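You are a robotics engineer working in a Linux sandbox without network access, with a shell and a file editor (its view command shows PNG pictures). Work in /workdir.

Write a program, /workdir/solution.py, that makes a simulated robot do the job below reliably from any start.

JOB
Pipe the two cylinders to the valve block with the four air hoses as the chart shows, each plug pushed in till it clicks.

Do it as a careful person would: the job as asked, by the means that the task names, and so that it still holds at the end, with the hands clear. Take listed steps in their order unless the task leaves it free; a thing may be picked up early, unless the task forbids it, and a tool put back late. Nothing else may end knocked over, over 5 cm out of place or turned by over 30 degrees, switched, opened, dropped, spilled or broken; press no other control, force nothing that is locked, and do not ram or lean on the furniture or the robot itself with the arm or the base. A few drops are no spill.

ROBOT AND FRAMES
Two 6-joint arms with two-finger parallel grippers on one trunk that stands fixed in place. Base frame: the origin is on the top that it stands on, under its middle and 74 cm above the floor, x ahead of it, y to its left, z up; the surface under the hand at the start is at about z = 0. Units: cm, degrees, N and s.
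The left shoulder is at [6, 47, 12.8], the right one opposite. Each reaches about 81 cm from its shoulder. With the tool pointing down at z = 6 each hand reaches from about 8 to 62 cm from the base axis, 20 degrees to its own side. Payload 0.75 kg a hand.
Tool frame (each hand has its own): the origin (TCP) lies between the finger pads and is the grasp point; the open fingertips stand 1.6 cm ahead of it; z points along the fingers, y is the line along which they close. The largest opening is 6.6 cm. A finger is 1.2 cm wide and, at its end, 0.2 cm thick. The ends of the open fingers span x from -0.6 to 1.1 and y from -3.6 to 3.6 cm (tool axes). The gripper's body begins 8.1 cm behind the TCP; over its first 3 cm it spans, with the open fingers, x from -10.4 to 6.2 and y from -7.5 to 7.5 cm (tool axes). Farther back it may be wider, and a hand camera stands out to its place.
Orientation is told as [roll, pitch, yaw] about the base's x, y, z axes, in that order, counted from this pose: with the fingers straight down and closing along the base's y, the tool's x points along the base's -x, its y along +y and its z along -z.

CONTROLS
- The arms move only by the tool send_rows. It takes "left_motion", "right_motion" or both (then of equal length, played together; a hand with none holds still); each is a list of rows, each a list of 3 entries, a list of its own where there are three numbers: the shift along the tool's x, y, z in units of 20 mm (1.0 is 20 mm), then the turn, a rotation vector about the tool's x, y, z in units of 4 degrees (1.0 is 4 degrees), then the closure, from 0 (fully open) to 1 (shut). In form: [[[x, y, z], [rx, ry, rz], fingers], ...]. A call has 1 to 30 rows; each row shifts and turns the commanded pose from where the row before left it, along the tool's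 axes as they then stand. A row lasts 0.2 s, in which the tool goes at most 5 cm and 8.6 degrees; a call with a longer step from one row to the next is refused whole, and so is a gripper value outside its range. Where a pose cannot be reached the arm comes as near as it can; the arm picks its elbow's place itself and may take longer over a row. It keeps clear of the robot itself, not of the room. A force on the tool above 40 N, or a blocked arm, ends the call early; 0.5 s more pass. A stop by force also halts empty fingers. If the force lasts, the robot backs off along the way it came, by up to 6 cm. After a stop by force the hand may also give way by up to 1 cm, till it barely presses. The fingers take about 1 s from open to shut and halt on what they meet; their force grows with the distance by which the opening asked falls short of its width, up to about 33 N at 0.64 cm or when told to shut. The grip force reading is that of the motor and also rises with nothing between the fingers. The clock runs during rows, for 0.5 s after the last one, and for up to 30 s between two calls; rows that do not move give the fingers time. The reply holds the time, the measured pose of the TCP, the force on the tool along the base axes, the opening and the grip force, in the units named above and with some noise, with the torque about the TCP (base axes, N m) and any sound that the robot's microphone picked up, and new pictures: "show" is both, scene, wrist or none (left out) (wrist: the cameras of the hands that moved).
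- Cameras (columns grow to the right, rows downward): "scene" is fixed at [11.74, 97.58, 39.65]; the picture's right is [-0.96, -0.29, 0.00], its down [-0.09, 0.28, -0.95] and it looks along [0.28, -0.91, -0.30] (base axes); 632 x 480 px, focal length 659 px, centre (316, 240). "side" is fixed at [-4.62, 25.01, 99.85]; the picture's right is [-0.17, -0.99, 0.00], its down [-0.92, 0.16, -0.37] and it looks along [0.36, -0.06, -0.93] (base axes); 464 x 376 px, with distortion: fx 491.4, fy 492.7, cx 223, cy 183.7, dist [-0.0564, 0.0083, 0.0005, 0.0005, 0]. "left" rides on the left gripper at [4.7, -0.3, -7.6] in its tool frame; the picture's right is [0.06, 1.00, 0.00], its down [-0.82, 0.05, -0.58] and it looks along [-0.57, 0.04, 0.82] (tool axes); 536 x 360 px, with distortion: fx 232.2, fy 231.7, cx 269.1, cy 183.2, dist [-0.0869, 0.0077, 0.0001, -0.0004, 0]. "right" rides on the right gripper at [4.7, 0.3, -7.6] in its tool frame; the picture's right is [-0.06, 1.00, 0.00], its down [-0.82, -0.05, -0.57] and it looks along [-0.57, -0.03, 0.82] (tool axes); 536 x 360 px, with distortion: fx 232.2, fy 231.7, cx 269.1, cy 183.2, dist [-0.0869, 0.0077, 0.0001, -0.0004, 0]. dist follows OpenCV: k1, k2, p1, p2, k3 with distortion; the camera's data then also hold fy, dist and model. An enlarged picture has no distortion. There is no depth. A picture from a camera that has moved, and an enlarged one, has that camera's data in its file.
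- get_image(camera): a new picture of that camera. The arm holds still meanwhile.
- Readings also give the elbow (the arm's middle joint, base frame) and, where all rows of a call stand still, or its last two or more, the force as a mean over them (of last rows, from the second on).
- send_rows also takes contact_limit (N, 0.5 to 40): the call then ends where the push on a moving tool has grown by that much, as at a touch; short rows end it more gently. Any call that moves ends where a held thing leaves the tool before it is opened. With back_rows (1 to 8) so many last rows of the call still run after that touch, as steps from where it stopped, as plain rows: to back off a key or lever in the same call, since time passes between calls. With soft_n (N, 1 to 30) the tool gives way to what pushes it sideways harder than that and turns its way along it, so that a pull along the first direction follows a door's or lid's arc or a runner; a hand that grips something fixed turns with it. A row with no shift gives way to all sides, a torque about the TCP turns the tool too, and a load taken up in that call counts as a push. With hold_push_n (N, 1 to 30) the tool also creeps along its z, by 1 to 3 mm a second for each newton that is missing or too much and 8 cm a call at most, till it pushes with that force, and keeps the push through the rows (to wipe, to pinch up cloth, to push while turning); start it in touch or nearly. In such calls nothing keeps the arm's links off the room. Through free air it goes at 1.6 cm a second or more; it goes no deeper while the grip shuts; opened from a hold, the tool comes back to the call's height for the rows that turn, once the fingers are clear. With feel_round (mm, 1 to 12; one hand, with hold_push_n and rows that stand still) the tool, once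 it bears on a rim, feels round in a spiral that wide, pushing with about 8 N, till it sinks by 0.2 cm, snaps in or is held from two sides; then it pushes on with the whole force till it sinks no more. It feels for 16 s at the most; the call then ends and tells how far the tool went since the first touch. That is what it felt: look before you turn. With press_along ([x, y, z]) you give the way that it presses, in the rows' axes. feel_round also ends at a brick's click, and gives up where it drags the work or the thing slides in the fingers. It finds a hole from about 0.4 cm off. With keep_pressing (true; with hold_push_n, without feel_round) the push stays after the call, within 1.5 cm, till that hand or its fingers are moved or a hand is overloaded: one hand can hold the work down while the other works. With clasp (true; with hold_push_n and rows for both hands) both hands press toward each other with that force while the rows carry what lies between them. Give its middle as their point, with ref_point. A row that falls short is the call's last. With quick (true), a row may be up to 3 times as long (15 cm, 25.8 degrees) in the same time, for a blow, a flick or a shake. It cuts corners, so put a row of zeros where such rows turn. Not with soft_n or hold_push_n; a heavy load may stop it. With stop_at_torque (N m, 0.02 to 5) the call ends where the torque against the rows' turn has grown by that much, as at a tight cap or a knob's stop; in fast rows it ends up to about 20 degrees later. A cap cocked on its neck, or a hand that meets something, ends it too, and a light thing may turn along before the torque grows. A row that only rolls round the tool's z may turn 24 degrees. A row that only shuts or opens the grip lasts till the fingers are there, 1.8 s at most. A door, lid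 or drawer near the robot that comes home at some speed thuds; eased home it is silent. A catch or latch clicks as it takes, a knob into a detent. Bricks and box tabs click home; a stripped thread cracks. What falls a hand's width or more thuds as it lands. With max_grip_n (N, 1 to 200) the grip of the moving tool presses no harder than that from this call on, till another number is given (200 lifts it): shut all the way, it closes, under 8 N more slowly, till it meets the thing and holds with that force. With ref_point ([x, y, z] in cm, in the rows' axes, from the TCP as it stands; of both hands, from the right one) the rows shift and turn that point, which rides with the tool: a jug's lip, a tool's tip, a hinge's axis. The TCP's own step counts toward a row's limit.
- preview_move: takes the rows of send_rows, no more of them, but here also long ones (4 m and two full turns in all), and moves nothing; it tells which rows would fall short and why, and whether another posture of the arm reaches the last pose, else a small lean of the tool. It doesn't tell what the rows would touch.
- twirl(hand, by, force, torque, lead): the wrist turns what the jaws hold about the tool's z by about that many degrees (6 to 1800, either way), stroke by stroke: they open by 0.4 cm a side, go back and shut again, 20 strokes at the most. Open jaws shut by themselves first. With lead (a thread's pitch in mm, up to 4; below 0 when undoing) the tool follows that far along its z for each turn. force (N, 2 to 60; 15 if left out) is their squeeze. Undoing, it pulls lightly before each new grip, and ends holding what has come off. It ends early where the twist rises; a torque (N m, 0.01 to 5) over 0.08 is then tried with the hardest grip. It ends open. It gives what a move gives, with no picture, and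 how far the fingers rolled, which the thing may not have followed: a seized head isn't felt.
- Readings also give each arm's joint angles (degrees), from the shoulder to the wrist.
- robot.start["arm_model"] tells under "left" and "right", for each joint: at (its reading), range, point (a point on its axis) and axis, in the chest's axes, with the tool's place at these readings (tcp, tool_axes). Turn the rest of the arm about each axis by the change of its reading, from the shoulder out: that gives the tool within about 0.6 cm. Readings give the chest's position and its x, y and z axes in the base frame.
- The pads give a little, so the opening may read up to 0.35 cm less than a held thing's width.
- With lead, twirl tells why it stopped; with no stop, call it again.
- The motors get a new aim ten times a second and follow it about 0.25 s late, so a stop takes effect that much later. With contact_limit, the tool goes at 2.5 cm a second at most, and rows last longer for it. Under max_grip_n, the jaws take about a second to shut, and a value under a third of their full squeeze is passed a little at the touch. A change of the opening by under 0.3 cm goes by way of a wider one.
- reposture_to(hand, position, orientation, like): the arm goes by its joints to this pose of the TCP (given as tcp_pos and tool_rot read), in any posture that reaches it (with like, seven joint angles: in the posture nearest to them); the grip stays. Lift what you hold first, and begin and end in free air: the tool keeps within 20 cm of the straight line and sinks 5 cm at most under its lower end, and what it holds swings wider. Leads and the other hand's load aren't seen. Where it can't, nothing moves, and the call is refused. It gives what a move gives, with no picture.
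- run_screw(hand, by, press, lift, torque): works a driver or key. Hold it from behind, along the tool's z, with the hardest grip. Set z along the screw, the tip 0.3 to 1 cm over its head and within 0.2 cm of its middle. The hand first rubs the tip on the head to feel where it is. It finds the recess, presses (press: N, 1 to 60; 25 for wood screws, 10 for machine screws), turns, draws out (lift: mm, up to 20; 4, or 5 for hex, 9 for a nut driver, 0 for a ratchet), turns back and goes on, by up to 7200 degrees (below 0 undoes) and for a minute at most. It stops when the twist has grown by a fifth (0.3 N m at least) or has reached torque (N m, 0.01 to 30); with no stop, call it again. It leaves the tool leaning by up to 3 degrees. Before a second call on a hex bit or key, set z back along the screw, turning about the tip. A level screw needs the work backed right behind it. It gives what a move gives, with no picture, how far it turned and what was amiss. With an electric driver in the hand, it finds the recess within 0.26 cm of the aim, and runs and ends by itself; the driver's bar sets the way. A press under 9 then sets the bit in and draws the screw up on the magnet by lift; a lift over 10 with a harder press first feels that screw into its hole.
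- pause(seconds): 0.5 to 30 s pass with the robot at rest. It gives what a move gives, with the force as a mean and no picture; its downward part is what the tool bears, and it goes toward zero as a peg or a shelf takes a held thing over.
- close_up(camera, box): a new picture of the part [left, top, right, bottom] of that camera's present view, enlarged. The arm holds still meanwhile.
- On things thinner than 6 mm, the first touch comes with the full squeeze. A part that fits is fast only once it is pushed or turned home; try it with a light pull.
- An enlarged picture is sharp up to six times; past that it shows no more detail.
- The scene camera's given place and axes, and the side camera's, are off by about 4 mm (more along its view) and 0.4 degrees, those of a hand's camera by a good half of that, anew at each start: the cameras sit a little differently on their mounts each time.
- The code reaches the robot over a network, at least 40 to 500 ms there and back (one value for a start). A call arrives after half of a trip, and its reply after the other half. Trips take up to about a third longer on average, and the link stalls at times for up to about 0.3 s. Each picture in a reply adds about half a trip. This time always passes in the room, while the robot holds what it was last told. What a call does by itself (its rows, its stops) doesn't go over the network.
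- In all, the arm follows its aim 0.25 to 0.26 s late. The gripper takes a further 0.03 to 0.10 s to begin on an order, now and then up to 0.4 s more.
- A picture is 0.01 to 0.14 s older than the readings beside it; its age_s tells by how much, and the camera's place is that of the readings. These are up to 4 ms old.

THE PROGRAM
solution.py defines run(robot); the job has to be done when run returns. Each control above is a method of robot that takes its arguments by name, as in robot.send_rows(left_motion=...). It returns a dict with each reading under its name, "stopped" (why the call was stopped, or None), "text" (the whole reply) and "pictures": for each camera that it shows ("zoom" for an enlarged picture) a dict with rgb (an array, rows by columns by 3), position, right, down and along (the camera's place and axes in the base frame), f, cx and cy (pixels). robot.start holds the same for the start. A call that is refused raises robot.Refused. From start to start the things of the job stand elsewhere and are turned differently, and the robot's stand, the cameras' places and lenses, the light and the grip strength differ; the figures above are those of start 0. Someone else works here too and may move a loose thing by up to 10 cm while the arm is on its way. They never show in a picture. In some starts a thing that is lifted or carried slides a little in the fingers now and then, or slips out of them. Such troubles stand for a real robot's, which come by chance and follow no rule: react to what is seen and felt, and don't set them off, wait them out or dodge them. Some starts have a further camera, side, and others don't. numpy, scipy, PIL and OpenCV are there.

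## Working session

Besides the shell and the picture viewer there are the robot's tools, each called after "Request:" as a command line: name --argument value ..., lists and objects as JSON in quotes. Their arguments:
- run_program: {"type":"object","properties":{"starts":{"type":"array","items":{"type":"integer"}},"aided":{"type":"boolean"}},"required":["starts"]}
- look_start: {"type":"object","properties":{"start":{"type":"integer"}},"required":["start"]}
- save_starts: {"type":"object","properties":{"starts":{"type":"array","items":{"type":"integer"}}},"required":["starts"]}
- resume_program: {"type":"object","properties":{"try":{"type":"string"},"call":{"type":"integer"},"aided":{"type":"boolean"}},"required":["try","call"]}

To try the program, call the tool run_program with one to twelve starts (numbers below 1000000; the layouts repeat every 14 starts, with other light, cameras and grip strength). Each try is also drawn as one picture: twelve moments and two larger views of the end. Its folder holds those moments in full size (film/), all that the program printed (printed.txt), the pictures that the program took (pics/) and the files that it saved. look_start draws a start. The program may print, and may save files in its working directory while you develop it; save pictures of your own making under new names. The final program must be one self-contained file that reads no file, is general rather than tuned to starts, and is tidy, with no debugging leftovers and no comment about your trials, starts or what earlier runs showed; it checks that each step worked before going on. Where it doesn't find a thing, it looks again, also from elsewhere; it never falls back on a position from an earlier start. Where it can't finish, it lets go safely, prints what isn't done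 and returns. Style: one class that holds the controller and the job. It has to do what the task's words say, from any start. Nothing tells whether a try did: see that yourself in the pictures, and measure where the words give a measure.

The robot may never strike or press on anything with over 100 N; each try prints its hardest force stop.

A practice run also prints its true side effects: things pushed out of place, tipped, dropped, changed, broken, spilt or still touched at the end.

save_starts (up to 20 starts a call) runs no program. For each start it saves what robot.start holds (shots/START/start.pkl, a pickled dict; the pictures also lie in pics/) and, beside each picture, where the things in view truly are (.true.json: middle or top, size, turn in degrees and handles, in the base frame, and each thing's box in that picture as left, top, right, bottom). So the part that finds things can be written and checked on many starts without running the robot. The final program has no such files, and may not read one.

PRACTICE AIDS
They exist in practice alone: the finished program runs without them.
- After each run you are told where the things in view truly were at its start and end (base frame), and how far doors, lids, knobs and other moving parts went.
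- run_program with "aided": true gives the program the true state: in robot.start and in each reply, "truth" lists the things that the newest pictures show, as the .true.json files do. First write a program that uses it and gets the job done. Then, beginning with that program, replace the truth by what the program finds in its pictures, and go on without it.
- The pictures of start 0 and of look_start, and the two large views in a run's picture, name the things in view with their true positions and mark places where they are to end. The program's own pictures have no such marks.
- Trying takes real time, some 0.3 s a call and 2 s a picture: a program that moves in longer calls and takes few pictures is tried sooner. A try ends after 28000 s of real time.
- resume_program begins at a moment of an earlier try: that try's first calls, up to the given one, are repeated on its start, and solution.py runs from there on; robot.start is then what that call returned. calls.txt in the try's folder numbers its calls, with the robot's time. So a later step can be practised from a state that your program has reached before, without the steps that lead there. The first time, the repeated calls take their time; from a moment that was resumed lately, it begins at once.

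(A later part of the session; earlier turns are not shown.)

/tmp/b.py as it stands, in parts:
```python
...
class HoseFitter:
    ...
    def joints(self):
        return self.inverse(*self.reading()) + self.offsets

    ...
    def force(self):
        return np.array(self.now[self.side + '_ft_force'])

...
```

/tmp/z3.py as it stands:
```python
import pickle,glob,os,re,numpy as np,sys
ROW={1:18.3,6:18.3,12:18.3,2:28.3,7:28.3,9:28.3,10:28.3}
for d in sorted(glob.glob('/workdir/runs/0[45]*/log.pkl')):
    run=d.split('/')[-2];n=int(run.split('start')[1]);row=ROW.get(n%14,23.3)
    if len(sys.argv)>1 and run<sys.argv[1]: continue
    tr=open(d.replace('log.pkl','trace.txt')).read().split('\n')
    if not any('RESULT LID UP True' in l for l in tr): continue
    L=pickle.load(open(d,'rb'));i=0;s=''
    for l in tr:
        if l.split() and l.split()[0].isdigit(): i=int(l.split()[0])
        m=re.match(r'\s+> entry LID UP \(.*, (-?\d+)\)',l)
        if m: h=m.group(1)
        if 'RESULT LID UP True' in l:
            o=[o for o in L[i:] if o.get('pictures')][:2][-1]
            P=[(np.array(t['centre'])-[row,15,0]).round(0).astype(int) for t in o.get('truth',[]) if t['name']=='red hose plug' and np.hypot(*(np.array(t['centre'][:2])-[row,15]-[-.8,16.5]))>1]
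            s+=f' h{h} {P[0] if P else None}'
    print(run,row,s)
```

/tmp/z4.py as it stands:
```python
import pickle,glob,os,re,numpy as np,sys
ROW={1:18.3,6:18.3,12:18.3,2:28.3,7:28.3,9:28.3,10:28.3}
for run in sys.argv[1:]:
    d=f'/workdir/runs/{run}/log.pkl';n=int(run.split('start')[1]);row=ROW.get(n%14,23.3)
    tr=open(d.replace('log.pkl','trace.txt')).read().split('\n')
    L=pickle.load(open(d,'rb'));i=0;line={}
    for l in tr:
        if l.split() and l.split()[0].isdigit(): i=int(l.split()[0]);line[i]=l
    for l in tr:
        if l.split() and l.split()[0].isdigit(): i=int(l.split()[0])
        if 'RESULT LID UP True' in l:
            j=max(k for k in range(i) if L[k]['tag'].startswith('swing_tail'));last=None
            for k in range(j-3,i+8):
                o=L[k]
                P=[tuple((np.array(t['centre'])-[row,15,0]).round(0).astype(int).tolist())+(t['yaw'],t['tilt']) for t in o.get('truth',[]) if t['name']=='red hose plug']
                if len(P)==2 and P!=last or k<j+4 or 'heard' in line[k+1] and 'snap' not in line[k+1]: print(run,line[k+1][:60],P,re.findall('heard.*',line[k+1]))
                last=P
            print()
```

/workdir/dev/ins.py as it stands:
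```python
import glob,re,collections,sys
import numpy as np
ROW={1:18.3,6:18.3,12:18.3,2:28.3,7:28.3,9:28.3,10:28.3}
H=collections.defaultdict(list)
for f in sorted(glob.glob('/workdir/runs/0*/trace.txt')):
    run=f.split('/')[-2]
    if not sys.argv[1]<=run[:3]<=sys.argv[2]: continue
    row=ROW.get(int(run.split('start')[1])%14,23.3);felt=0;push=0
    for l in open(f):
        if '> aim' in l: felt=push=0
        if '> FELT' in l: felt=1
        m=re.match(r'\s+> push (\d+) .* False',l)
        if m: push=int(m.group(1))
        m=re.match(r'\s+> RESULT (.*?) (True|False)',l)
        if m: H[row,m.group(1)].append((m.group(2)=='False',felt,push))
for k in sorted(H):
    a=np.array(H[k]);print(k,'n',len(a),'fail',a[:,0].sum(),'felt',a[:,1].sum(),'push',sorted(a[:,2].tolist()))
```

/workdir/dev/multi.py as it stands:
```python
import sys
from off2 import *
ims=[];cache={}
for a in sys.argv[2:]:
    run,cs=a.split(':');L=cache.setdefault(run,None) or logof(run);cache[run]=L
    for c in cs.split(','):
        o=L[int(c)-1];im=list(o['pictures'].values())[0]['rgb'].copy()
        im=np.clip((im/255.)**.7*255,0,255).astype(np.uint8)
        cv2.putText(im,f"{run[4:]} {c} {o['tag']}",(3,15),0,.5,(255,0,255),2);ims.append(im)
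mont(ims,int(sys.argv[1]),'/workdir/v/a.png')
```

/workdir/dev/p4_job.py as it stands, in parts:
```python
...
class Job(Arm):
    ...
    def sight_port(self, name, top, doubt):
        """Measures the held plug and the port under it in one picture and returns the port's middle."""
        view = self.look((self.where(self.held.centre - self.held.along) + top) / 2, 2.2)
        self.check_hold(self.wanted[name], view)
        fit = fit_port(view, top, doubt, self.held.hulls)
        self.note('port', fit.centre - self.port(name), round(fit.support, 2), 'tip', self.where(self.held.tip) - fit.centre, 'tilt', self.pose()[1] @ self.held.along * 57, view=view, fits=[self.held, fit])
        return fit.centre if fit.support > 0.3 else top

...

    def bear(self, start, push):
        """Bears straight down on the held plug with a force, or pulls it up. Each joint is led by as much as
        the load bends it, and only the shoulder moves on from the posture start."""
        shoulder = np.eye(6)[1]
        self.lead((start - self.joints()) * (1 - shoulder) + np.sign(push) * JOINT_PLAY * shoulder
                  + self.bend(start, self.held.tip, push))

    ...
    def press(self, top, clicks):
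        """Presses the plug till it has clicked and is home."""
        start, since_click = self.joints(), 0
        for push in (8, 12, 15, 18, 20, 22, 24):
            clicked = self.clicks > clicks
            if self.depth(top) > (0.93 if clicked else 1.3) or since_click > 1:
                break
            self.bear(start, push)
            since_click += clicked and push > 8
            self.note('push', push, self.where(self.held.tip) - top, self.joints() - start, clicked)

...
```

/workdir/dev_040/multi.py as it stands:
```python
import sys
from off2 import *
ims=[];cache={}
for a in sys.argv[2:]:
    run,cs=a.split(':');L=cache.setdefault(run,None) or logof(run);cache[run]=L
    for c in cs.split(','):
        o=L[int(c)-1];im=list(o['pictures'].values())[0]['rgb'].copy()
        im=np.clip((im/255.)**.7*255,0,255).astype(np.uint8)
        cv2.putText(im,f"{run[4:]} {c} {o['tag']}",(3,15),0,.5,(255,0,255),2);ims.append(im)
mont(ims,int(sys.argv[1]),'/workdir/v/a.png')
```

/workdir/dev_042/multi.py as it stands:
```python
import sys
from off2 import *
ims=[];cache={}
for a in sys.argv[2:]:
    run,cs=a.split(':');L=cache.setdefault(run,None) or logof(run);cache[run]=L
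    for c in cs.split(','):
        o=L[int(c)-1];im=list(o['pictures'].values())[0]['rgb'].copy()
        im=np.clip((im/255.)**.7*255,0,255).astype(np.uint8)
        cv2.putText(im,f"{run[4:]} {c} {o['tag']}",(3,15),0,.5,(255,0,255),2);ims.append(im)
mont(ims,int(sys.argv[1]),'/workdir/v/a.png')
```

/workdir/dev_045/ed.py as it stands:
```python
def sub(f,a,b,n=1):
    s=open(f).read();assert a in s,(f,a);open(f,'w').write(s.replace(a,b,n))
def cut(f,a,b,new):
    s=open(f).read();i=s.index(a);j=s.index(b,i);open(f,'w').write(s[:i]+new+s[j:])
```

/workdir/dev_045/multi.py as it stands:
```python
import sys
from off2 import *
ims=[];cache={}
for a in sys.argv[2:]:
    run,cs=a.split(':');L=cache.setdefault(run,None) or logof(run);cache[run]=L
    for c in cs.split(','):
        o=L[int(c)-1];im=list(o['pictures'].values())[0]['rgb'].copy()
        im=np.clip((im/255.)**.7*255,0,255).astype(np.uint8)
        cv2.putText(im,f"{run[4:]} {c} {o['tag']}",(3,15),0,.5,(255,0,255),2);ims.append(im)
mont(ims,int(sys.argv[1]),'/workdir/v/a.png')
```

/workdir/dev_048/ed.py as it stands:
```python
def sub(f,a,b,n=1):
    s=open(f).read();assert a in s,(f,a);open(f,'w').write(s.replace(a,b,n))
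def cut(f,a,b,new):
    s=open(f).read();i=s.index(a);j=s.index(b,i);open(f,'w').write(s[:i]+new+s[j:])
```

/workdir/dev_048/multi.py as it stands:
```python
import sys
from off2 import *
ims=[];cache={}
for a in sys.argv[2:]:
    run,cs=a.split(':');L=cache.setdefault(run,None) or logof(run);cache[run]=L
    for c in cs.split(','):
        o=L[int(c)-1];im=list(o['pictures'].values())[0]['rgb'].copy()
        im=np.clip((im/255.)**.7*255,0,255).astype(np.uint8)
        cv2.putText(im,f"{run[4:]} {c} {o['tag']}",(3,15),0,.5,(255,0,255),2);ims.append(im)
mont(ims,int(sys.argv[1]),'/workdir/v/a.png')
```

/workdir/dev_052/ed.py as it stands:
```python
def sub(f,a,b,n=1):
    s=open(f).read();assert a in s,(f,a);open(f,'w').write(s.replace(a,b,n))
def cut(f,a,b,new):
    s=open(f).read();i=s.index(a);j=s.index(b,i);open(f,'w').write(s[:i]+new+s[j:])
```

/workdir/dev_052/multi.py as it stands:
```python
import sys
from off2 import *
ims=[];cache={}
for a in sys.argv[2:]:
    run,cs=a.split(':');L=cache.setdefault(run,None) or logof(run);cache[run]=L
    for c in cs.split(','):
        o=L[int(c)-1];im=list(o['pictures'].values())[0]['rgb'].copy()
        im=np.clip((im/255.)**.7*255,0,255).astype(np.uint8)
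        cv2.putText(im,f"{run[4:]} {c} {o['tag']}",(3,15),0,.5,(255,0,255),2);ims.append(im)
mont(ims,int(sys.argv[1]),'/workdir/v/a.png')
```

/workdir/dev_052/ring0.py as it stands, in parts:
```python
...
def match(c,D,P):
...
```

```bash
cd /workdir/dev; cp -r /workdir/dev /workdir/dev_056; python ins.py 056 056; python /tmp/z3.py 056; for r in ../runs/056*; do echo $r $(grep -c "> check" $r/trace.txt) $(grep -c "take_standing" $r/trace.txt); done; awk '/RESULT LID DOWN True/{p=1} p' ../runs/056_start124/trace.txt | awk '/swing_tail/{p=1} /TROUBLE/{exit} p' | cut -c1-170 | head -90
```

```text
(18.3, '1') n 8 fail 0 felt 2 push [0, 0, 12, 15, 15, 15, 18, 18]
(18.3, '2') n 8 fail 0 felt 2 push [0, 0, 12, 15, 15, 15, 15, 15]
(18.3, '3') n 8 fail 0 felt 1 push [0, 12, 12, 12, 12, 12, 15, 15]
(18.3, '4') n 8 fail 0 felt 4 push [0, 0, 0, 0, 12, 12, 12, 15]
(18.3, 'LID DOWN') n 8 fail 0 felt 1 push [12, 12, 12, 15, 15, 15, 15, 15]
(18.3, 'LID UP') n 11 fail 3 felt 2 push [0, 0, 15, 18, 18, 20, 22, 24, 24, 24, 24]
(18.3, 'LIFT DOWN') n 8 fail 0 felt 5 push [0, 0, 0, 8, 8, 8, 12, 12]
(18.3, 'LIFT UP') n 8 fail 0 felt 4 push [0, 0, 8, 12, 12, 12, 12, 15]
(23.3, '1') n 3 fail 0 felt 0 push [12, 12, 18]
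(23.3, '2') n 3 fail 0 felt 0 push [12, 12, 12]
(23.3, '3') n 4 fail 1 felt 1 push [0, 12, 15, 24]
(23.3, '4') n 3 fail 0 felt 2 push [0, 0, 12]
(23.3, 'LID DOWN') n 3 fail 0 felt 0 push [15, 18, 20]
(23.3, 'LID UP') n 4 fail 0 felt 1 push [15, 18, 20, 20]
(23.3, 'LIFT DOWN') n 3 fail 0 felt 1 push [0, 12, 12]
(23.3, 'LIFT UP') n 3 fail 0 felt 2 push [0, 0, 12]
(28.3, '1') n 1 fail 0 felt 1 push [0]
(28.3, '2') n 1 fail 0 felt 0 push [15]
(28.3, '3') n 1 fail 0 felt 0 push [12]
(28.3, '4') n 1 fail 0 felt 1 push [8]
(28.3, 'LID DOWN') n 1 fail 0 felt 1 push [0]
(28.3, 'LID UP') n 1 fail 0 felt 0 push [15]
(28.3, 'LIFT DOWN') n 1 fail 0 felt 0 push [12]
(28.3, 'LIFT UP') n 1 fail 0 felt 1 push [8]
056_start104 18.3  h30 [30 33  1]
056_start110 18.3  h30 [29 35  1]
056_start113 18.3  h35 [29 36  1]
056_start124 18.3  h30 [23 30  1]
056_start132 18.3  h30 [30 34  1]
056_start34 18.3  h30 [34 22  1]
056_start48 18.3  h30 [29 36  1]
056_start54 18.3  h30 [31 32  1]
056_start56 23.3  h-110 [24 23  1]
056_start60 23.3  h-115 [19 22  1]
056_start63 28.3  h-100 [24 29  1]
056_start69 23.3  h-115 [13 44 -3] h-115 [29 32  1]
../runs/056_start104 8 0
../runs/056_start110 8 0
../runs/056_start113 8 0
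../runs/056_start124 8 0
../runs/056_start132 8 0
../runs/056_start34 8 0
../runs/056_start48 8 0
../runs/056_start54 8 0
../runs/056_start56 8 0
../runs/056_start60 11 5
../runs/056_start63 8 0
../runs/056_start69 14 6
305 swing_tail<connect 396.6 [20.93 29.44 37.52] F [-3.5, 1.1, -3.0] w 1.15   
306 swing_tail<connect 397.7 [24.64 30.91 36.83] F [-3.9, 0.8, -4.8] w 1.15   
    > entry LID UP (3.237976572564844, 30)
307 insert<connect 401.3 [-2.55 15.02 16.26] F [0.8, -1.0, 0.7] w 1.15   
308 PIC check_hold<insert ('red', array([-1.6, 15.5, 15.5]), 1)  
    > held [ 0.03  0.06 -0.01] 58.9 0.5 [ 0.6   0.55 -0.02  0.99] 
    > entry LID UP (0.6522712491006057, 30)
309 insert<connect 403.0 [-1.42 16.48  9.47] F [-0.4, -0.7, 0.5] w 1.15   
310 PIC sight_port<insert ('red', array([-0.6, 16.9,  8.5]), 8)  
    > held [0.01 0.06 0.02] 58.5 0.4 [0.6  0.42 0.01 0.98] 
    > port [0.   0.09 0.04] 0.99 tip [0.21 0.04 1.78] tilt [ -0.62  -7.77 -56.47]
311 creep<insert 404.2 [-1.74 15.97  8.41] F [0.6, 2.6, -1.2] w 1.15   
312 PIC sight_port<insert ('red', array([-0.9, 16.3,  7.6]), 5)  
    > held [0.01 0.06 0.02] 58.9 0.3 [0.6  0.58 0.01 0.98] 
    > port [0.02 0.08 0.04] 0.99 tip [-0.11 -0.31  0.73] tilt [ -0.42  -4.55 -56.82]
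313 creep<insert 405.3 [-1.74 15.93  7.98] F [-0.3, 3.4, 0.1] w 1.15   
314 creep<insert 406.1 [-1.74 15.92  7.97] F [-0.1, 1.5, -0.2] w 1.15   
315 creep<insert 406.9 [-1.74 15.91  8.06] F [-0.7, -2.4, -3.0] w 1.15   
    > aim [-0.08 -0.28  0.4 ]
316 enter<insert 407.6 [-1.68 16.12  7.42] F [-1.4, -2.5, 3.0] w 1.15   
    > sunk [ 0.01  0.07 -0.21]
317 enter<insert 408.6 [-1.66 16.11  7.19] F [-2.3, -3.8, 7.7] w 1.15   
    > sunk [ 0.05  0.11 -0.42]
318 lead<bear 409.4 [-1.67 16.09  7.18] F [2.4, -3.0, 1.6] w 1.15   
    > push 8 [ 0.06  0.09 -0.42] [ 0.17  0.23 -0.   -0.11  0.11  0.27] False
319 lead<bear 410.2 [-1.67 16.08  7.17] F [3.2, -2.0, 6.7] w 1.15   
    > push 12 [ 0.05  0.08 -0.43] [ 0.13  0.19 -0.02 -0.09  0.05  0.15] False
320 lead<bear 410.9 [-1.68 16.09  7.16] F [3.4, -1.5, 7.3] w 1.15   
    > push 15 [ 0.05  0.09 -0.44] [ 0.18  0.18  0.03 -0.09  0.02  0.36] False
321 lead<bear 411.7 [-1.66 16.1   7.07] F [3.1, -3.2, 8.9] w 1.15   
    > push 18 [ 0.05  0.09 -0.54] [-0.06  0.18  0.03  0.01 -0.27  0.36] False
322 lead<bear 412.5 [-1.66 16.1   7.06] F [3.8, -1.9, 11.1] w 1.15   
    > push 20 [ 0.06  0.08 -0.55] [-0.04  0.19  0.05 -0.01 -0.31  0.5 ] False
323 lead<bear 413.4 [-1.66 16.1   7.02] F [5.2, -2.6, 11.9] w 1.15   
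    > push 22 [ 0.05  0.08 -0.6 ] [-0.11  0.22  0.04  0.04 -0.41  0.56] False
324 lead<bear 414.2 [-1.66 16.13  7.02] F [5.0, -3.7, 12.7] w 1.15   
    > push 24 [ 0.04  0.1  -0.6 ] [-0.06  0.16  0.12  0.05 -0.43  0.77] False
    > RESULT LID UP False [ 0.04  0.1  -0.6 ] [ 0.06  1.42  0.18  1.87 -1.   -0.75]
325 lead<relax 415.1 [-1.64 16.14  7.05] F [1.6, -1.9, -7.3] w 1.15   
326 PIC sight_port<insert ('red', array([-0.8, 16.6,  6.3]), 2)  
    > held [0.01 0.06 0.01] 60.2 -0.4 [0.62 0.49 0.01 0.97] {'blue'}
    > port [-0.01  0.08  0.04] 0.69 tip [ 0.06  0.07 -0.56] tilt [  0.1   -1.17 -56.99]
327 lead<bear 416.2 [-1.63 16.15  7.44] F [-3.2, 1.4, -3.1] w 1.15   
328 lead<relax 417.0 [-1.63 16.15  7.56] F [0.7, -1.4, -3.7] w 1.15   
329 pull_up<insert 417.8 [-1.71 16.34  8.97] F [-0.5, -2.9, -1.7] w 1.15   
330 pull_up<insert 418.6 [-1.71 16.3   9.19] F [-0.7, -2.2, -1.3] w 1.15   
331 PIC sight_port<insert ('red', array([-0.8, 16.7,  8.3]), 9)  
    > held [0.01 0.06 0.01] 59.7 -0.1 [0.63 0.5  0.   0.98] 
    > port [-0.01  0.09  0.05] 0.98 tip [-0.07 -0.16  1.51] tilt [ -0.83  -8.08 -56.42]
332 creep<insert 419.8 [-1.73 16.05  8.43] F [0.3, 2.9, 1.4] w 1.15   
333 PIC sight_port<insert ('red', array([-0.9, 16.4,  7.6]), 6)  
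    > held [0.01 0.06 0.  ] 60.3 -0.2 [ 0.6   0.61 -0.    0.97] 
    > port [0.   0.1  0.06] 0.98 tip [-0.09 -0.29  0.76] tilt [ -0.67  -5.64 -56.72]
334 creep<insert 420.9 [-1.75 16.03  7.98] F [1.0, 2.5, 1.4] w 1.15   
    > aim [-0.09 -0.22  0.33]
335 enter<insert 421.7 [-1.72 16.09  7.27] F [0.2, 0.7, 4.0] w 1.15   
    > sunk [-0.02 -0.01 -0.35]
336 lead<bear 422.5 [-1.73 16.08  7.25] F [0.9, -2.2, 4.7] w 1.15   
    > push 8 [-0.03 -0.02 -0.37] [ 0.07  0.12 -0.01 -0.03  0.01  0.22] False
337 lead<bear 423.3 [-1.74 16.08  7.24] F [3.5, -1.1, 5.3] w 1.15   
    > push 12 [-0.03 -0.03 -0.38] [ 0.06  0.16 -0.04  0.02  0.02  0.37] False
338 lead<bear 424.0 [-1.74 16.08  7.21] F [4.9, -2.3, 5.8] w 1.15   
    > push 15 [-0.04 -0.03 -0.41] [ 0.05  0.03  0.05  0.   -0.18  0.34] False
339 lead<bear 424.8 [-1.74 16.09  7.19] F [5.7, 0.4, 7.0] w 1.15   
    > push 18 [-0.03 -0.03 -0.43] [ 0.04  0.06  0.07  0.01 -0.22  0.69] False
340 lead<bear 425.6 [-1.75 16.1   7.11] F [5.1, -2.2, 7.8] w 1.15   
    > push 20 [-0.06 -0.03 -0.52] [-0.05  0.12  0.06  0.16 -0.4   0.8 ] False
341 lead<bear 426.4 [-1.75 16.1   7.09] F [5.6, -2.4, 9.9] w 1.15   
    > push 22 [-0.06 -0.03 -0.54] [-0.05  0.16  0.07  0.15 -0.44  0.83] False
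342 lead<bear 427.4 [-1.75 16.1   7.07] F [5.6, -4.0, 9.3] w 1.15   
    > push 24 [-0.07 -0.03 -0.56] [-0.09  0.12  0.09  0.17 -0.53  0.8 ] False
    > RESULT LID UP False [-0.07 -0.03 -0.56] [ 0.09  1.4   0.22  1.76 -0.9  -0.8 ]
343 lead<relax 428.4 [-1.75 16.11  7.14] F [3.0, -2.2, -6.5] w 1.15   
344 PIC sight_port<insert ('red', array([-0.9, 16.6,  6.4]), 2)  
    > held [ 0.02  0.06 -0.01] 59.3 -0.4 [ 0.6   0.45 -0.02  0.97] 
    > port [-0.01  0.09  0.05] 0.75 tip [-0.03 -0.01 -0.48] tilt [  1.2   -1.74 -56.96]
345 lead<bear 429.7 [-1.73 16.14  7.58] F [-0.1, 0.2, -3.2] w 1.15   
346 lead<relax 430.5 [-1.77 16.03  7.72] F [0.2, -2.5, -2.9] w 1.15   
347 pull_up<insert 431.2 [-1.65 16.39  9.2 ] F [-0.7, -2.6, -0.6] w 1.15   
348 pull_up<insert 432.0 [-1.63 16.44  9.22] F [-0.2, -4.0, -2.0] w 1.15   
349 PIC sight_port<insert ('red', array([-0.8, 16.8,  8.4]), 8)  
    > held [ 0.01  0.06 -0.  ] 57.9 -0.1 [ 0.63  0.49 -0.01  0.98] 
    > port [0.   0.12 0.1 ] 0.96 tip [ 0.07 -0.02  1.5 ] tilt [  1.26  -7.34 -56.51]
350 creep<insert 433.2 [-1.78 16.13  8.45] F [1.4, 2.3, 0.5] w 1.15   
351 creep<insert 433.9 [-1.81 15.9   8.42] F [0.1, 2.8, -0.4] w 1.15   
352 PIC sight_port<insert ('red', array([-1. , 16.3,  7.6]), 5)  
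    > held [0.01 0.06 0.  ] 58.4 -0.3 [ 0.62  0.61 -0.    0.98] 
    > port [0.02 0.1  0.07] 0.97 tip [-0.09 -0.41  0.75] tilt [  1.46  -4.98 -56.76]
353 creep<insert 435.3 [-1.88 15.92  7.96] F [0.7, 2.6, -0.1] w 1.15   
354 creep<insert 436.2 [-1.86 15.93  8.11] F [-1.6, -2.6, -1.1] w 1.15   
```

```bash
cd /workdir/dev; cat > /tmp/e66.py <<'E'
from ed import *
sub('p4_job.py','''    def bear(self, start, push):
        """Bears straight down on the held plug with a force, or pulls it up. Each joint is led by as much as
        the load bends it, and only the shoulder moves on from the posture start."""
''','''    def bear(self, start, push, extra=0.0):
        """Bears straight down on the held plug with a force, or pulls it up. Each joint is led by as much as
        the load bends it. Only the shoulder, led extra degrees further, moves on from the posture start."""
''')
sub('p4_job.py','np.sign(push) * JOINT_PLAY * shoulder','np.sign(push) * (JOINT_PLAY + extra) * shoulder')
sub('p4_job.py','''        start, since_click = self.joints(), 0
        for push in (8, 12, 15, 18, 20, 22, 24):''','''        start, since_click, extra = self.joints(), 0, 0.0
        for push in (8, 12, 15, 18, 20, 22, 24, 25):''')
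sub('p4_job.py','''            self.bear(start, push)
            since_click''','''            self.bear(start, push, extra)
            extra += 0.2 * (self.force()[2] < push - 3)
            since_click''')
E
PYTHONPATH=. python /tmp/e66.py; grep -B32 -A45 "TROUBLE" ../runs/056_start60/trace.txt | cut -c1-170 | grep -v "creep<" | head -90
```

```text
392 PIC sight_port<insert ('red', array([-0.1, -1.7,  8.6]), 3)  
    > held [-0.11 -0.01  0.17] 69.7 0.6 [0.61 0.45 0.2  0.99] 
    > port [-0.    0.1  -0.03] 0.87 tip [ 0.1  -0.11  2.02] tilt [  1.55  -3.08 -56.9 ]
394 PIC sight_port<insert ('red', array([-0.1, -1.7,  7.2]), 1)  
    > held [-0.12 -0.01  0.18] 70.2 0.6 [0.7  0.66 0.22 0.99] 
    > port [ 1.18 -0.26 -0.21] 0.52 tip [-1.12  0.36  0.69] tilt [  1.05  -0.74 -56.99]
    > aim [ 0.03 -0.03  0.32]
399 enter<insert 619.5 [-0.11 -1.53  6.63] F [-0.4, -0.6, 2.3] w 1.17   
    > sunk [ 0.09  0.23 -0.44]
400 lead<bear 620.6 [-0.11 -1.49  6.47] F [-1.8, 1.4, 13.2] w 1.17   
    > push 8 [ 0.09  0.27 -0.6 ] [ 0.01  0.3   0.01 -0.02  0.04  0.26] False
401 lead<bear 621.5 [-0.11 -1.5   6.45] F [-0.1, 3.3, 20.0] w 1.17   
    > push 12 [ 0.09  0.26 -0.62] [ 0.03  0.38  0.05 -0.18  0.08  0.36] False
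402 lead<bear 622.5 [-0.12 -1.52  6.29] F [-0.8, 1.1, 21.2] w 1.18   
    > push 15 [ 0.09  0.25 -0.78] [ 0.02  0.71  0.01 -0.26  0.06  0.47] False
403 lead<bear 623.5 [-0.15 -1.48  5.96] F [1.1, -3.5, 24.7] w 1.22   
    > push 18 [ 0.05  0.29 -1.11] [ 0.06  1.24  0.07 -0.39 -0.03  0.94] False
404 lead<bear 624.4 [-0.15 -1.48  5.95] F [1.5, -2.0, 27.3] w 1.17   
    > push 20 [ 0.05  0.28 -1.12] [ 0.05  1.23  0.15 -0.53 -0.08  1.09] False
405 lead<bear 625.4 [-0.16 -1.48  5.94] F [0.5, -0.9, 31.3] w 1.17   
    > push 22 [ 0.04  0.28 -1.13] [ 0.07  1.25  0.15 -0.53 -0.07  1.16] False
406 lead<bear 626.4 [-0.16 -1.48  5.93] F [0.3, -0.3, 33.2] w 1.17   
    > push 24 [ 0.04  0.29 -1.14] [ 0.1   1.36  0.07 -0.46  0.07  1.13] False
    > RESULT 3 False [ 0.04  0.29 -1.14] [-0.1   2.63  1.15  2.85 -1.58 -1.13]
407 lead<relax 627.4 [-0.13 -1.49  5.99] F [-0.3, 3.8, 5.4] w 1.17   
408 PIC sight_port<insert ('red', array([ 1. , -1.8,  6. ]), 1)  
    > held [-0.66 -0.    0.1 ] 68.1 0.5 [0.76 0.36 0.42 0.98] {'blue'}
    > TROUBLE the plug has slipped in the fingers
At 627 s: the plug has slipped in the fingers
409 lead<relax 629.1 [-0.12 -1.5   6.  ] F [-0.7, 3.3, 3.9] w 1.17   
410 lay_down<let_go 636.1 [11.66 25.12 20.17] F [-2.3, 3.1, -2.9] w 1.17   
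411 lay_down<let_go 638.8 [14.81 32.58  3.22] F [0.7, -0.5, 0.9] w 1.17   
413 set_down<lay_down 640.8 [14.82 32.57  2.7 ] F [-3.1, 1.1, -0.4] w 1.17   
414 set_down<lay_down 641.9 [14.77 32.54  2.03] F [-3.2, 1.1, -0.1] w 1.17   
415 set_down<lay_down 642.8 [14.81 32.51  2.05] F [-3.0, 0.5, 0.3] w 1.17   
    > down [-0.03 -0.07 -0.11]
416 lay_down<let_go 644.0 [14.9  32.53  2.07] F [-2.1, 0.4, 2.1] w 2.34   
417 lay_down<let_go 645.2 [14.9  32.59  7.79] F [0.4, -0.2, -3.0] w 2.34   
    > entry 3 (0.8728018766178407, 0)
418 sighted_plugs<find_plug 650.9 [13.11 18.96 28.94] F [-2.4, 1.4, -3.5] w 6.6   
419 PIC sighted_plugs<find_plug ('blue', array([ 5.7, 16.6,  5.9]), 3)  
    > plug 1.22 [14.93 32.36  0.65] 64 0 (0.0, True)
420 close_in<find_plug 656.3 [14.49 31.56  8.82] F [0.9, -1.2, 2.9] w 6.6   
421 PIC close_in<find_plug ('red', array([14.8, 32.2,  0.9]), 104)  
    > near 1.23 [37.67 47.8   0.65] [0.44 0.9  0.  ]
422 PIC measure_lying<close_in ('red', array([14.8, 32.2,  0.9]), 104)  
    > lying [37.72 47.77  0.84] [0.43 0.9  0.  ] 0.93 clutter [0. 0. 0.]
    > grasp 0.0 0 60 1
423 take<connect 658.8 [14.5  31.58  8.73] F [0.9, 0.2, 1.1] w 1.99   
424 take<connect 660.6 [14.48 31.66  4.15] F [-0.6, -0.1, 1.6] w 1.99   
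425 PIC measure_lying<take ('red', array([14.8, 32.2,  0.9]), 104)  
    > lying [37.74 47.78  0.89] [0.43 0.9  0.  ] 0.93 clutter [0. 0. 0.]
427 set_down<take 663.1 [14.66 31.52  2.57] F [-2.7, 1.5, 0.6] w 1.99   
428 set_down<take 664.1 [14.71 31.47  1.93] F [-3.8, 1.1, 0.2] w 1.99   
429 set_down<take 665.0 [14.83 31.44  1.88] F [-3.9, 0.9, 0.1] w 1.99   
    > down [ 0.16 -0.09 -0.05]
430 take<connect 666.2 [14.85 31.44  1.83] F [-4.8, 0.7, 0.5] w 1.2   
431 take<connect 667.6 [14.73 31.47  8.52] F [0.5, 0.0, -2.6] w 1.2   
432 PIC check_hold<take ('red', array([14.9, 32.1,  7.5]), 100)  
    > held [-0.02 -0.    0.  ] 69.8 0.1 [0.64 0.6  0.01 0.99] 
    > entry 3 (0.7876125237487924, -10)
    > entry 3 (0.7876125237487924, -10)
433 insert<connect 675.5 [-2.8  -0.91 16.13] F [0.6, -0.1, 1.8] w 1.2   
434 PIC check_hold<insert ('red', array([-1.6, -1.2, 15.6]), 3)  
    > held [-0.07 -0.    0.06] 69.5 0.6 [0.52 0.65 0.09 0.99] {'yellow'}
    > entry 3 (0.5402122342559498, -10)
435 insert<connect 677.9 [-1.19 -1.49  9.23] F [-0.5, -0.3, 1.9] w 1.2   
436 PIC sight_port<insert ('red', array([ 0. , -1.8,  8.7]), 3)  
    > held [-0.09 -0.01  0.09] 70.2 0.7 [0.56 0.51 0.13 0.99] {'yellow'}
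    > port [-0.    0.09 -0.01] 0.93 tip [ 0.03 -0.18  1.95] tilt [ -0.61  -3.38 -56.9 ]
```

```bash
cd /workdir/dev; python /tmp/z4.py 056_start69 056_start56 056_start60 056_start63 049_start69 049_start56 049_start108 049_start67 | grep -E "swing_tail|insert<|^$" | cut -c1-160
```

```text
056_start69 267 swing_tail<connect 422.2 [21.46 29.53 37.67] F [-4.6, 0. [(22, 30, 36, 21.0, 40), (25, 24, 2, 2.0, 16)] []
056_start69 268 swing_tail<connect 423.6 [24.98 30.92 37.25] F [-4.6, 1. [(25, 31, 36, 34.0, 38), (33, 32, 2, 18.0, 4)] []
056_start69 269 insert<connect 430.5 [ 0.95 19.45 16.72] F [0.5, 0.1, 0. [(0, 19, 16, -109.0, 5), (13, 43, -2, -39.0, 44)] []
056_start69 270 insert<connect 431.5 [ 0.55 19.35 16.25] F [-0.2, -0.2,  [(0, 18, 15, -110.0, 1), (13, 43, -2, -39.0, 45)] []
056_start69 272 insert<connect 433.8 [-0.84 17.29  9.58] F [0.3, 0.6, 1. [(-1, 16, 9, -110.0, 8), (13, 43, -2, -33.0, 54)] []

056_start69 338 swing_tail<replug 534.2 [25.13 30.92 36.6 ] F [-5.1, -0. [(25, 31, 35, 38.0, 39), (20, 28, 2, 53.0, 34)] []
056_start69 339 insert<replug 541.3 [ 0.82 19.43 17.12] F [0.4, -0.2, 0. [(0, 19, 16, -107.0, 5), (30, 26, 1, -58.0, 66)] []
056_start69 340 insert<replug 542.3 [ 0.51 19.32 16.77] F [0.3, -0.3, 0. [(0, 18, 16, -108.0, 1), (29, 26, 1, -56.0, 66)] []
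056_start69 342 insert<replug 544.6 [-1.07 17.2   9.77] F [0.8, 0.6, 2.7 [(-1, 16, 9, -108.0, 8), (30, 28, 1, -50.0, 66)] []

056_start56 426 swing_tail<connect 595.2 [20.06 28.92 37.88] F [-3.8, -0 [(20, 29, 37, 77.0, 41), (27, 30, 4, -57.0, 22)] []
056_start56 427 swing_tail<connect 596.8 [25.09 31.04 36.96] F [-5.4, 0. [(25, 31, 36, 96.0, 38), (34, 37, 4, -33.0, 17)] []
056_start56 428 insert<connect 603.7 [ 0.63 19.08 16.39] F [1.9, -0.4, 2 [(0, 18, 16, -48.0, 4), (22, 23, 1, 95.0, 90)] []
056_start56 430 insert<connect 606.0 [-1.08 17.22  9.33] F [1.1, 1.0, 2. [(-1, 16, 9, -50.0, 8), (22, 23, 1, 93.0, 90)] []

056_start60 348 swing_tail<connect 537.3 [15.56 27.35 38.51] F [-3.3, 1. [(16, 27, 37, -179.0, 47), (24, 28, 5, 158.0, 25)] []
056_start60 349 swing_tail<connect 539.6 [24.94 31.01 36.89] F [-5.9, 0. [(25, 31, 36, -141.0, 44), (32, 34, 3, -166.0, 26)] []
056_start60 350 insert<connect 546.6 [ 1.3  19.36 16.98] F [0.0, 0.2, 0. [(1, 18, 16, 73.0, 12), (19, 22, 1, 98.0, 90)] []
056_start60 351 insert<connect 547.5 [ 0.81 19.14 16.47] F [1.9, -0.2, 1 [(0, 18, 16, 72.0, 7), (19, 22, 1, 98.0, 90)] []
056_start60 353 insert<connect 549.8 [-0.63 17.37  9.32] F [-0.1, 0.7, 0 [(-1, 16, 9, 72.0, 8), (19, 22, 1, 73.0, 93)] []

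056_start63 243 swing_tail<connect 350.2 [16.73 27.8  38.5 ] F [-4.9, 0. [(17, 28, 37, -9.0, 41), (27, 36, 4, 8.0, 13)] []
056_start63 244 swing_tail<connect 352.0 [24.7  31.11 37.31] F [-5.0, -0 [(25, 31, 36, 24.0, 38), (33, 43, 3, 40.0, 12)] []
056_start63 245 insert<connect 358.6 [-0.01 19.37 16.52] F [-0.1, -0.4,  [(0, 18, 16, -106.0, 5), (24, 28, 1, -49.0, 90)] []
056_start63 247 insert<connect 360.4 [-1.02 17.4   9.4 ] F [1.5, 1.6, 2. [(-1, 16, 9, -107.0, 6), (24, 29, 1, -45.0, 90)] []

049_start69 251 swing_tail<connect 392.4 [22.97 30.27 37.35] F [-4.6, 0. [(23, 30, 36, 30.0, 39), (27, 22, 3, -3.0, 19)] []
049_start69 252 swing_tail<connect 393.7 [24.71 31.11 37.16] F [-5.0, 0. [(25, 31, 36, 37.0, 38), (33, 28, 2, 12.0, 12)] []
049_start69 253 insert<connect 400.7 [ 0.99 19.54 16.88] F [0.7, -0.2, 1 [(0, 19, 16, -108.0, 5), (6, 43, -2, -76.0, 46)] []
049_start69 254 insert<connect 401.6 [ 0.67 19.37 16.47] F [0.6, -0.4, 0 [(0, 18, 16, -109.0, 1), (6, 43, -2, -76.0, 46)] []
049_start69 256 insert<connect 403.8 [-0.35 17.39  9.48] F [0.6, -0.6, 1 [(-1, 16, 9, -109.0, 1), (7, 44, -2, -62.0, 59)] []

049_start69 318 swing_tail<replug 497.5 [24.91 30.7  36.77] F [-4.9, 1.1 [(25, 31, 35, 39.0, 37), (25, 29, 2, 14.0, 34)] []
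049_start69 319 insert<replug 504.4 [ 0.61 19.38 16.54] F [0.1, 0.3, 2.3 [(0, 19, 16, -106.0, 2), (26, 27, 1, -71.0, 66)] []
049_start69 320 insert<replug 505.4 [ 0.59 19.33 16.49] F [0.8, -0.7, 1. [(0, 19, 16, -107.0, 2), (27, 28, 1, -69.0, 66)] []
049_start69 322 insert<replug 507.6 [-0.6  17.24  9.79] F [1.3, 1.3, 1.7 [(-1, 16, 9, -107.0, 0), (25, 26, 1, -81.0, 90)] []

049_start56 392 swing_tail<connect 542.0 [18.15 37.69 21.41] F [0.6, 0.2 [(18, 38, 21, -167.0, 95), (19, 21, 1, -52.0, 65)] []
049_start56 393 swing_tail<connect 547.4 [24.72 30.83 37.2 ] F [-5.7, 1. [(25, 31, 36, -119.0, 47), (31, 37, 5, -85.0, 26)] []
049_start56 394 insert<connect 554.2 [ 0.63 19.58 16.64] F [-0.2, 0.2, 1 [(0, 19, 16, 93.0, 14), (13, 23, 1, 136.0, 90)] []
049_start56 395 insert<connect 555.2 [ 0.43 19.41 16.47] F [0.2, 0.3, 1. [(0, 18, 16, 93.0, 12), (13, 23, 1, 136.0, 90)] []
049_start56 397 insert<connect 557.4 [-0.2  17.69  9.42] F [1.7, 1.2, 1. [(-1, 17, 9, 92.0, 1), (13, 23, 1, 136.0, 90)] []

049_start108 351 swing_tail<connect 539.8 [14.89 31.52 31.72] F [0.8, 0.4 [(15, 32, 31, 169.0, 66), (20, 22, 1, 123.0, 65)] []
049_start108 352 swing_tail<connect 543.5 [24.4  31.04 37.15] F [-5.4, 0. [(25, 31, 36, -141.0, 33), (31, 35, 6, -173.0, 36)] []
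049_start108 353 insert<connect 550.2 [ 0.13 19.53 16.34] F [0.9, 0.0, 2. [(0, 18, 16, 88.0, 1), (15, 20, 1, 65.0, 90)] []
049_start108 355 insert<connect 552.3 [-0.58 17.47  9.28] F [1.0, -0.1, 0 [(-1, 16, 9, 88.0, 0), (15, 20, 1, 62.0, 90)] []

049_start67 356 swing_tail<connect 481.7 [15.53 27.32 38.53] F [-3.3, 0. [(16, 27, 37, -80.0, 42), (17, 20, 5, -60.0, 15)] []
049_start67 357 swing_tail<connect 483.8 [24.79 31.4  36.96] F [-5.5, 0. [(25, 31, 36, -41.0, 39), (29, 28, 3, -22.0, 17)] []
049_start67 358 insert<connect 490.6 [ 1.15 19.14 16.98] F [0.4, -0.3, 0 [(1, 18, 16, -180.0, 8), (21, 24, 1, -26.0, 90)] []
049_start67 359 insert<connect 491.5 [ 0.67 18.92 16.46] F [0.6, -0.8, 1 [(0, 18, 16, 180.0, 3), (21, 24, 1, -27.0, 90)] []
049_start67 361 insert<connect 493.5 [-0.54 17.32  9.44] F [0.1, 1.0, 1. [(-1, 16, 9, 177.0, 2), (21, 24, 1, -27.0, 90)] []
```

```bash
cd /workdir/dev; cat > /tmp/z5.py <<'E'
import glob,re
import numpy as np
A=[];B=[]
for f in sorted(glob.glob('/workdir/runs/0*/trace.txt')):
    run=f.split('/')[-2]
    if run[:3]<'040': continue
    last=np.zeros(3);k=0;i=0
    for l in open(f):
        if l.split() and l.split()[0].isdigit(): i=int(l.split()[0])
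        if '> entry' in l: last=np.zeros(3);k=0
        m=re.match(r'\s+> port \[(.*?)\] ([\d.]+)',l)
        if m:
            v=np.array(m.group(1).split(),float);s=float(m.group(2))
            d=np.linalg.norm(v-last)
            if s>.3:
                (A if k==0 else B).append(d);last=v
                if d>.35: print(run,i,k,v,s)
            k+=1
print(len(A),np.percentile(A,[50,90,99,100]),len(B),np.percentile(B,[50,90,99,100]))
E
python /tmp/z5.py; python multi.py 3 056_start60:392,394,408
```

```text
056_start60 394 1 [ 1.18 -0.26 -0.21] 0.52
489 [0.11313708 0.18708211 0.2671994  0.31953091] 517 [0.03741657 0.0678233  0.13577815 1.24675579]
```

View /workdir/v/a.png

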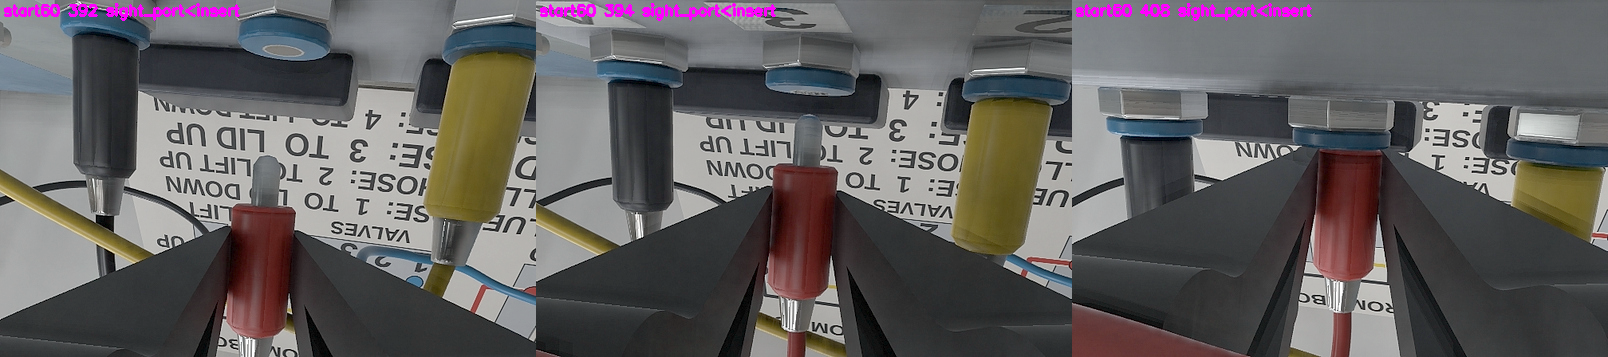

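```bash
cd /workdir/dev; cat > /tmp/e67.py <<'E'
from ed import *
sub('p4_job.py','return fit.centre if fit.support > 0.3 else top','return fit.centre if fit.support > 0.3 and np.linalg.norm(fit.centre - top) < doubt else top')
E
PYTHONPATH=. python /tmp/e67.py; awk '/^436 /{p=1} p' ../runs/056_start60/trace.txt | cut -c1-170 | grep -v "creep<" | head -100
```

```text
436 PIC sight_port<insert ('red', array([ 0. , -1.8,  8.7]), 3)  
    > held [-0.09 -0.01  0.09] 70.2 0.7 [0.56 0.51 0.13 0.99] {'yellow'}
    > port [-0.    0.09 -0.01] 0.93 tip [ 0.03 -0.18  1.95] tilt [ -0.61  -3.38 -56.9 ]
438 PIC sight_port<insert ('red', array([-0.1, -1.8,  7.4]), 1)  
    > held [-0.07 -0.01  0.08] 69.7 0.7 [0.6  0.63 0.1  0.99] 
    > port [ 0.01  0.09 -0.02] 0.63 tip [ 0.01 -0.04  0.67] tilt [ -0.    -1.27 -56.99]
    > aim [ 0.01 -0.09  0.29]
440 enter<insert 682.4 [-1.2  -1.5   7.12] F [1.8, 4.4, 4.2] w 1.2   
    > sunk [ 0.03 -0.04 -0.17]
441 enter<insert 683.4 [-1.2  -1.53  6.99] F [-1.8, 5.0, 7.0] w 1.2   
    > sunk [ 0.03 -0.05 -0.31]
442 lead<bear 684.3 [-1.16 -1.51  6.85] F [-0.1, 0.3, 10.7] w 1.2   
    > push 8 [ 0.07 -0.02 -0.45] [-0.07  0.27 -0.02 -0.05 -0.02  0.18] False
443 lead<bear 685.3 [-1.16 -1.52  6.58] F [2.7, -4.6, 9.6] w 1.2   
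    > push 12 [ 0.06 -0.03 -0.72] [-0.08  0.74  0.05 -0.32 -0.16  0.62] False
444 lead<bear 686.3 [-1.18 -1.51  6.37] F [1.8, -4.3, 15.7] w 1.2   ['heard: snap']
    > push 15 [ 0.04 -0.01 -0.93] [-0.04  1.11  0.03 -0.36 -0.19  0.71] False
445 lead<bear 687.2 [-1.22 -1.49  6.26] F [2.7, -4.0, 22.3] w 1.2   
    > push 18 [ 0.01  0.02 -1.03] [ 0.11  1.47  0.06 -0.49  0.09  0.91] True
    > RESULT 3 True [ 0.01  0.02 -1.03] [-0.11  1.78  0.83  2.42 -1.17 -0.91]
446 lead<relax 688.2 [-1.2  -1.49  6.27] F [-0.1, 2.2, 2.7] w 1.18   
447 release<insert 689.4 [-1.18 -1.5   6.22] F [0.2, -1.0, -0.7] w 2.33   
448 release<insert 690.7 [-4.37 -0.74  7.53] F [1.9, 0.8, -2.4] w 2.33   
449 release<insert 692.1 [-4.83 -0.65 16.39] F [0.2, 0.2, -3.0] w 2.38   
450 check_port<check_all 695.8 [-6.74 -4.16 20.96] F [-1.1, 4.5, -1.8] w 0.98   
451 PIC check_port<check_all ('red', array([-0.1, -1.8,  5.9]), 4)  
    > check LIFT DOWN [True, True] 45
452 check_port<check_all 698.6 [-3.96  0.66 20.95] F [1.6, -5.0, 2.3] w 0.98   
453 PIC check_port<check_all ('yellow', array([0. , 1.8, 5.8]), 1)  
    > check LIFT UP [True, True] 45
454 check_port<check_all 701.2 [-12.38   6.97  21.16] F [0.9, -4.1, 1.4] w 0.98   
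455 PIC check_port<check_all ('blue', array([0. , 5.4, 5.8]), 1)  
    > check 4 [True, True] 45
456 check_port<check_all 703.0 [-12.37  10.63  21.16] F [0.0, -3.0, 0.8] w 0.98   
457 PIC check_port<check_all ('red', array([-0.9, 16.4,  6.1]), 3)  
    > check 3 [True, True] 45
458 check_port<check_all 704.9 [-12.4   14.1   21.05] F [0.9, -2.6, 1.8] w 0.98   
459 PIC check_port<check_all ('red', array([-0.9, 16.4,  6.1]), 3)  
    > check 2 [True, True] 45
460 check_port<check_all 707.5 [-2.95 22.79 20.59] F [-2.8, 1.0, -2.5] w 0.98   
461 PIC check_port<check_all ('red', array([-0.9, 16.4,  6.1]), 3)  
    > check 1 [True, True] 45
    > leg 1.4 [-11. -32. 123.   5.  89. -91.]
462 check_port<check_all 710.0 [ 2.51 33.53 20.85] F [-2.2, -0.9, -3.1] w 0.98   
463 PIC check_port<check_all ('blue', array([ 5.6, 16.6,  5.9]), 3)  
    > check LID DOWN [True, True] 45
464 check_port<check_all 712.5 [ 5.23 32.96 21.14] F [-2.3, 0.7, -2.1] w 0.98   
465 PIC check_port<check_all ('blue', array([ 5.6, 16.6,  5.9]), 3)  
    > check LID UP [True, False] 45
    > leg 0.6 [ 95. -26. 119.  -5.  89. 116.]
466 check_port<check_all 718.2 [-17.04  10.93  20.63] F [0.7, 3.3, -2.8] w 0.98   
467 PIC check_port<check_all ('red', array([-0.9, 16.4,  6.1]), 3)  
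    > check LID UP [True, False] 45
468 check_port<check_all 724.5 [11.29 28.61 20.69] F [-4.4, -0.5, -1.8] w 0.98   
469 PIC check_port<check_all ('blue', array([ 5.6, 16.6,  5.9]), 3)  
    > check LID UP [True, False] 45
    > entry LID UP (0.9171066707581781, -115)
470 take_standing<reseat 728.0 [ 1.39 20.5  17.9 ] F [0.4, -0.7, 0.9] w 2.39   
471 take_standing<reseat 730.2 [ 1.01 20.5   8.97] F [0.6, -0.8, 2.3] w 2.39   
472 take_standing<reseat 731.8 [-0.3  17.53  6.89] F [1.8, 1.0, 1.2] w 2.39   
473 take_standing<reseat 733.0 [-0.3  17.52  6.86] F [1.5, 2.0, 3.9] w 1.15   
474 lead<relax 734.0 [-0.3  17.52  6.86] F [2.7, 1.8, 1.5] w 1.15   
475 PIC check_hold<take_standing ('red', array([-0.8, 16.4,  6.1]), 3)  
    > held [-0.12  0.    0.11] 62.6 -0.8 [0.68 0.42 0.15 0.97] {'blue'}
476 lead<bear 735.6 [-0.31 17.53  6.85] F [1.4, 1.5, 10.5] w 1.15   
    > push 8 [-0.    0.04 -0.65] [-0.05 -0.01  0.06  0.04 -0.05 -0.02] False
477 lead<bear 736.6 [-0.32 17.5   6.78] F [1.5, 0.0, 10.1] w 1.15   
    > push 12 [-0.02  0.01 -0.72] [ 0.08  0.07  0.07  0.04 -0.21 -0.08] False
478 lead<bear 737.7 [-0.32 17.54  6.66] F [1.5, -2.1, 11.3] w 1.15   
    > push 15 [-0.03  0.06 -0.84] [ 0.03  0.27  0.1  -0.03 -0.39 -0.16] False
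479 lead<bear 738.7 [-0.32 17.53  6.55] F [3.1, 0.6, 17.3] w 1.15   
    > push 18 [-0.02  0.05 -0.95] [ 0.    0.63  0.1   0.05 -0.49 -0.43] False
480 lead<bear 739.6 [-0.31 17.55  6.51] F [3.8, -0.2, 18.5] w 1.15   
    > push 20 [-0.02  0.08 -0.99] [-0.03  0.77  0.05 -0.   -0.49 -0.25] False
481 lead<bear 740.6 [-0.3  17.58  6.48] F [3.4, -2.1, 17.6] w 1.15   
    > push 22 [-0.01  0.1  -1.02] [-0.19  0.87  0.12  0.09 -0.51 -0.29] False
482 lead<bear 741.6 [-0.29 17.58  6.36] F [5.0, -2.1, 18.3] w 1.15   
    > push 24 [-0.01  0.1  -1.13] [-0.14  1.2   0.06  0.06 -0.62 -0.38] False
483 lead<relax 742.7 [-0.29 17.58  6.37] F [-0.3, 3.9, 2.7] w 1.15   
484 release<reseat 743.9 [-0.24 17.56  6.33] F [-0.4, 1.1, 0.2] w 2.38   
485 release<reseat 745.3 [ 1.07 20.51  8.24] F [0.1, -0.3, -3.5] w 2.38   
486 release<reseat 746.7 [ 1.05 20.64 17.  ] F [-0.6, -0.2, -2.7] w 2.38   
487 check_port<check_all 749.8 [ 5.18 32.81 21.06] F [0.2, 0.8, -2.1] w 0.96   
488 PIC check_port<check_all ('blue', array([ 5.6, 16.6,  5.9]), 3)  
    > check LID UP [True, True] 45
489 rest<run 751.3 [  0.91 -55.36  24.95] F [2.7, 0.2, 2.6] w 6.64 R  
490 rest<run 755.8 [ 2.18 24.66 24.83] F [-0.2, -0.4, -3.4] w 6.6   
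DONE {'LIFT DOWN': 'black', 'LIFT UP': 'yellow', '4': 'black', '3': 'red', '2': 'yellow', '1': 'blue', 'LID DOWN': 'blue', 'LID UP': 'red'} 0
```

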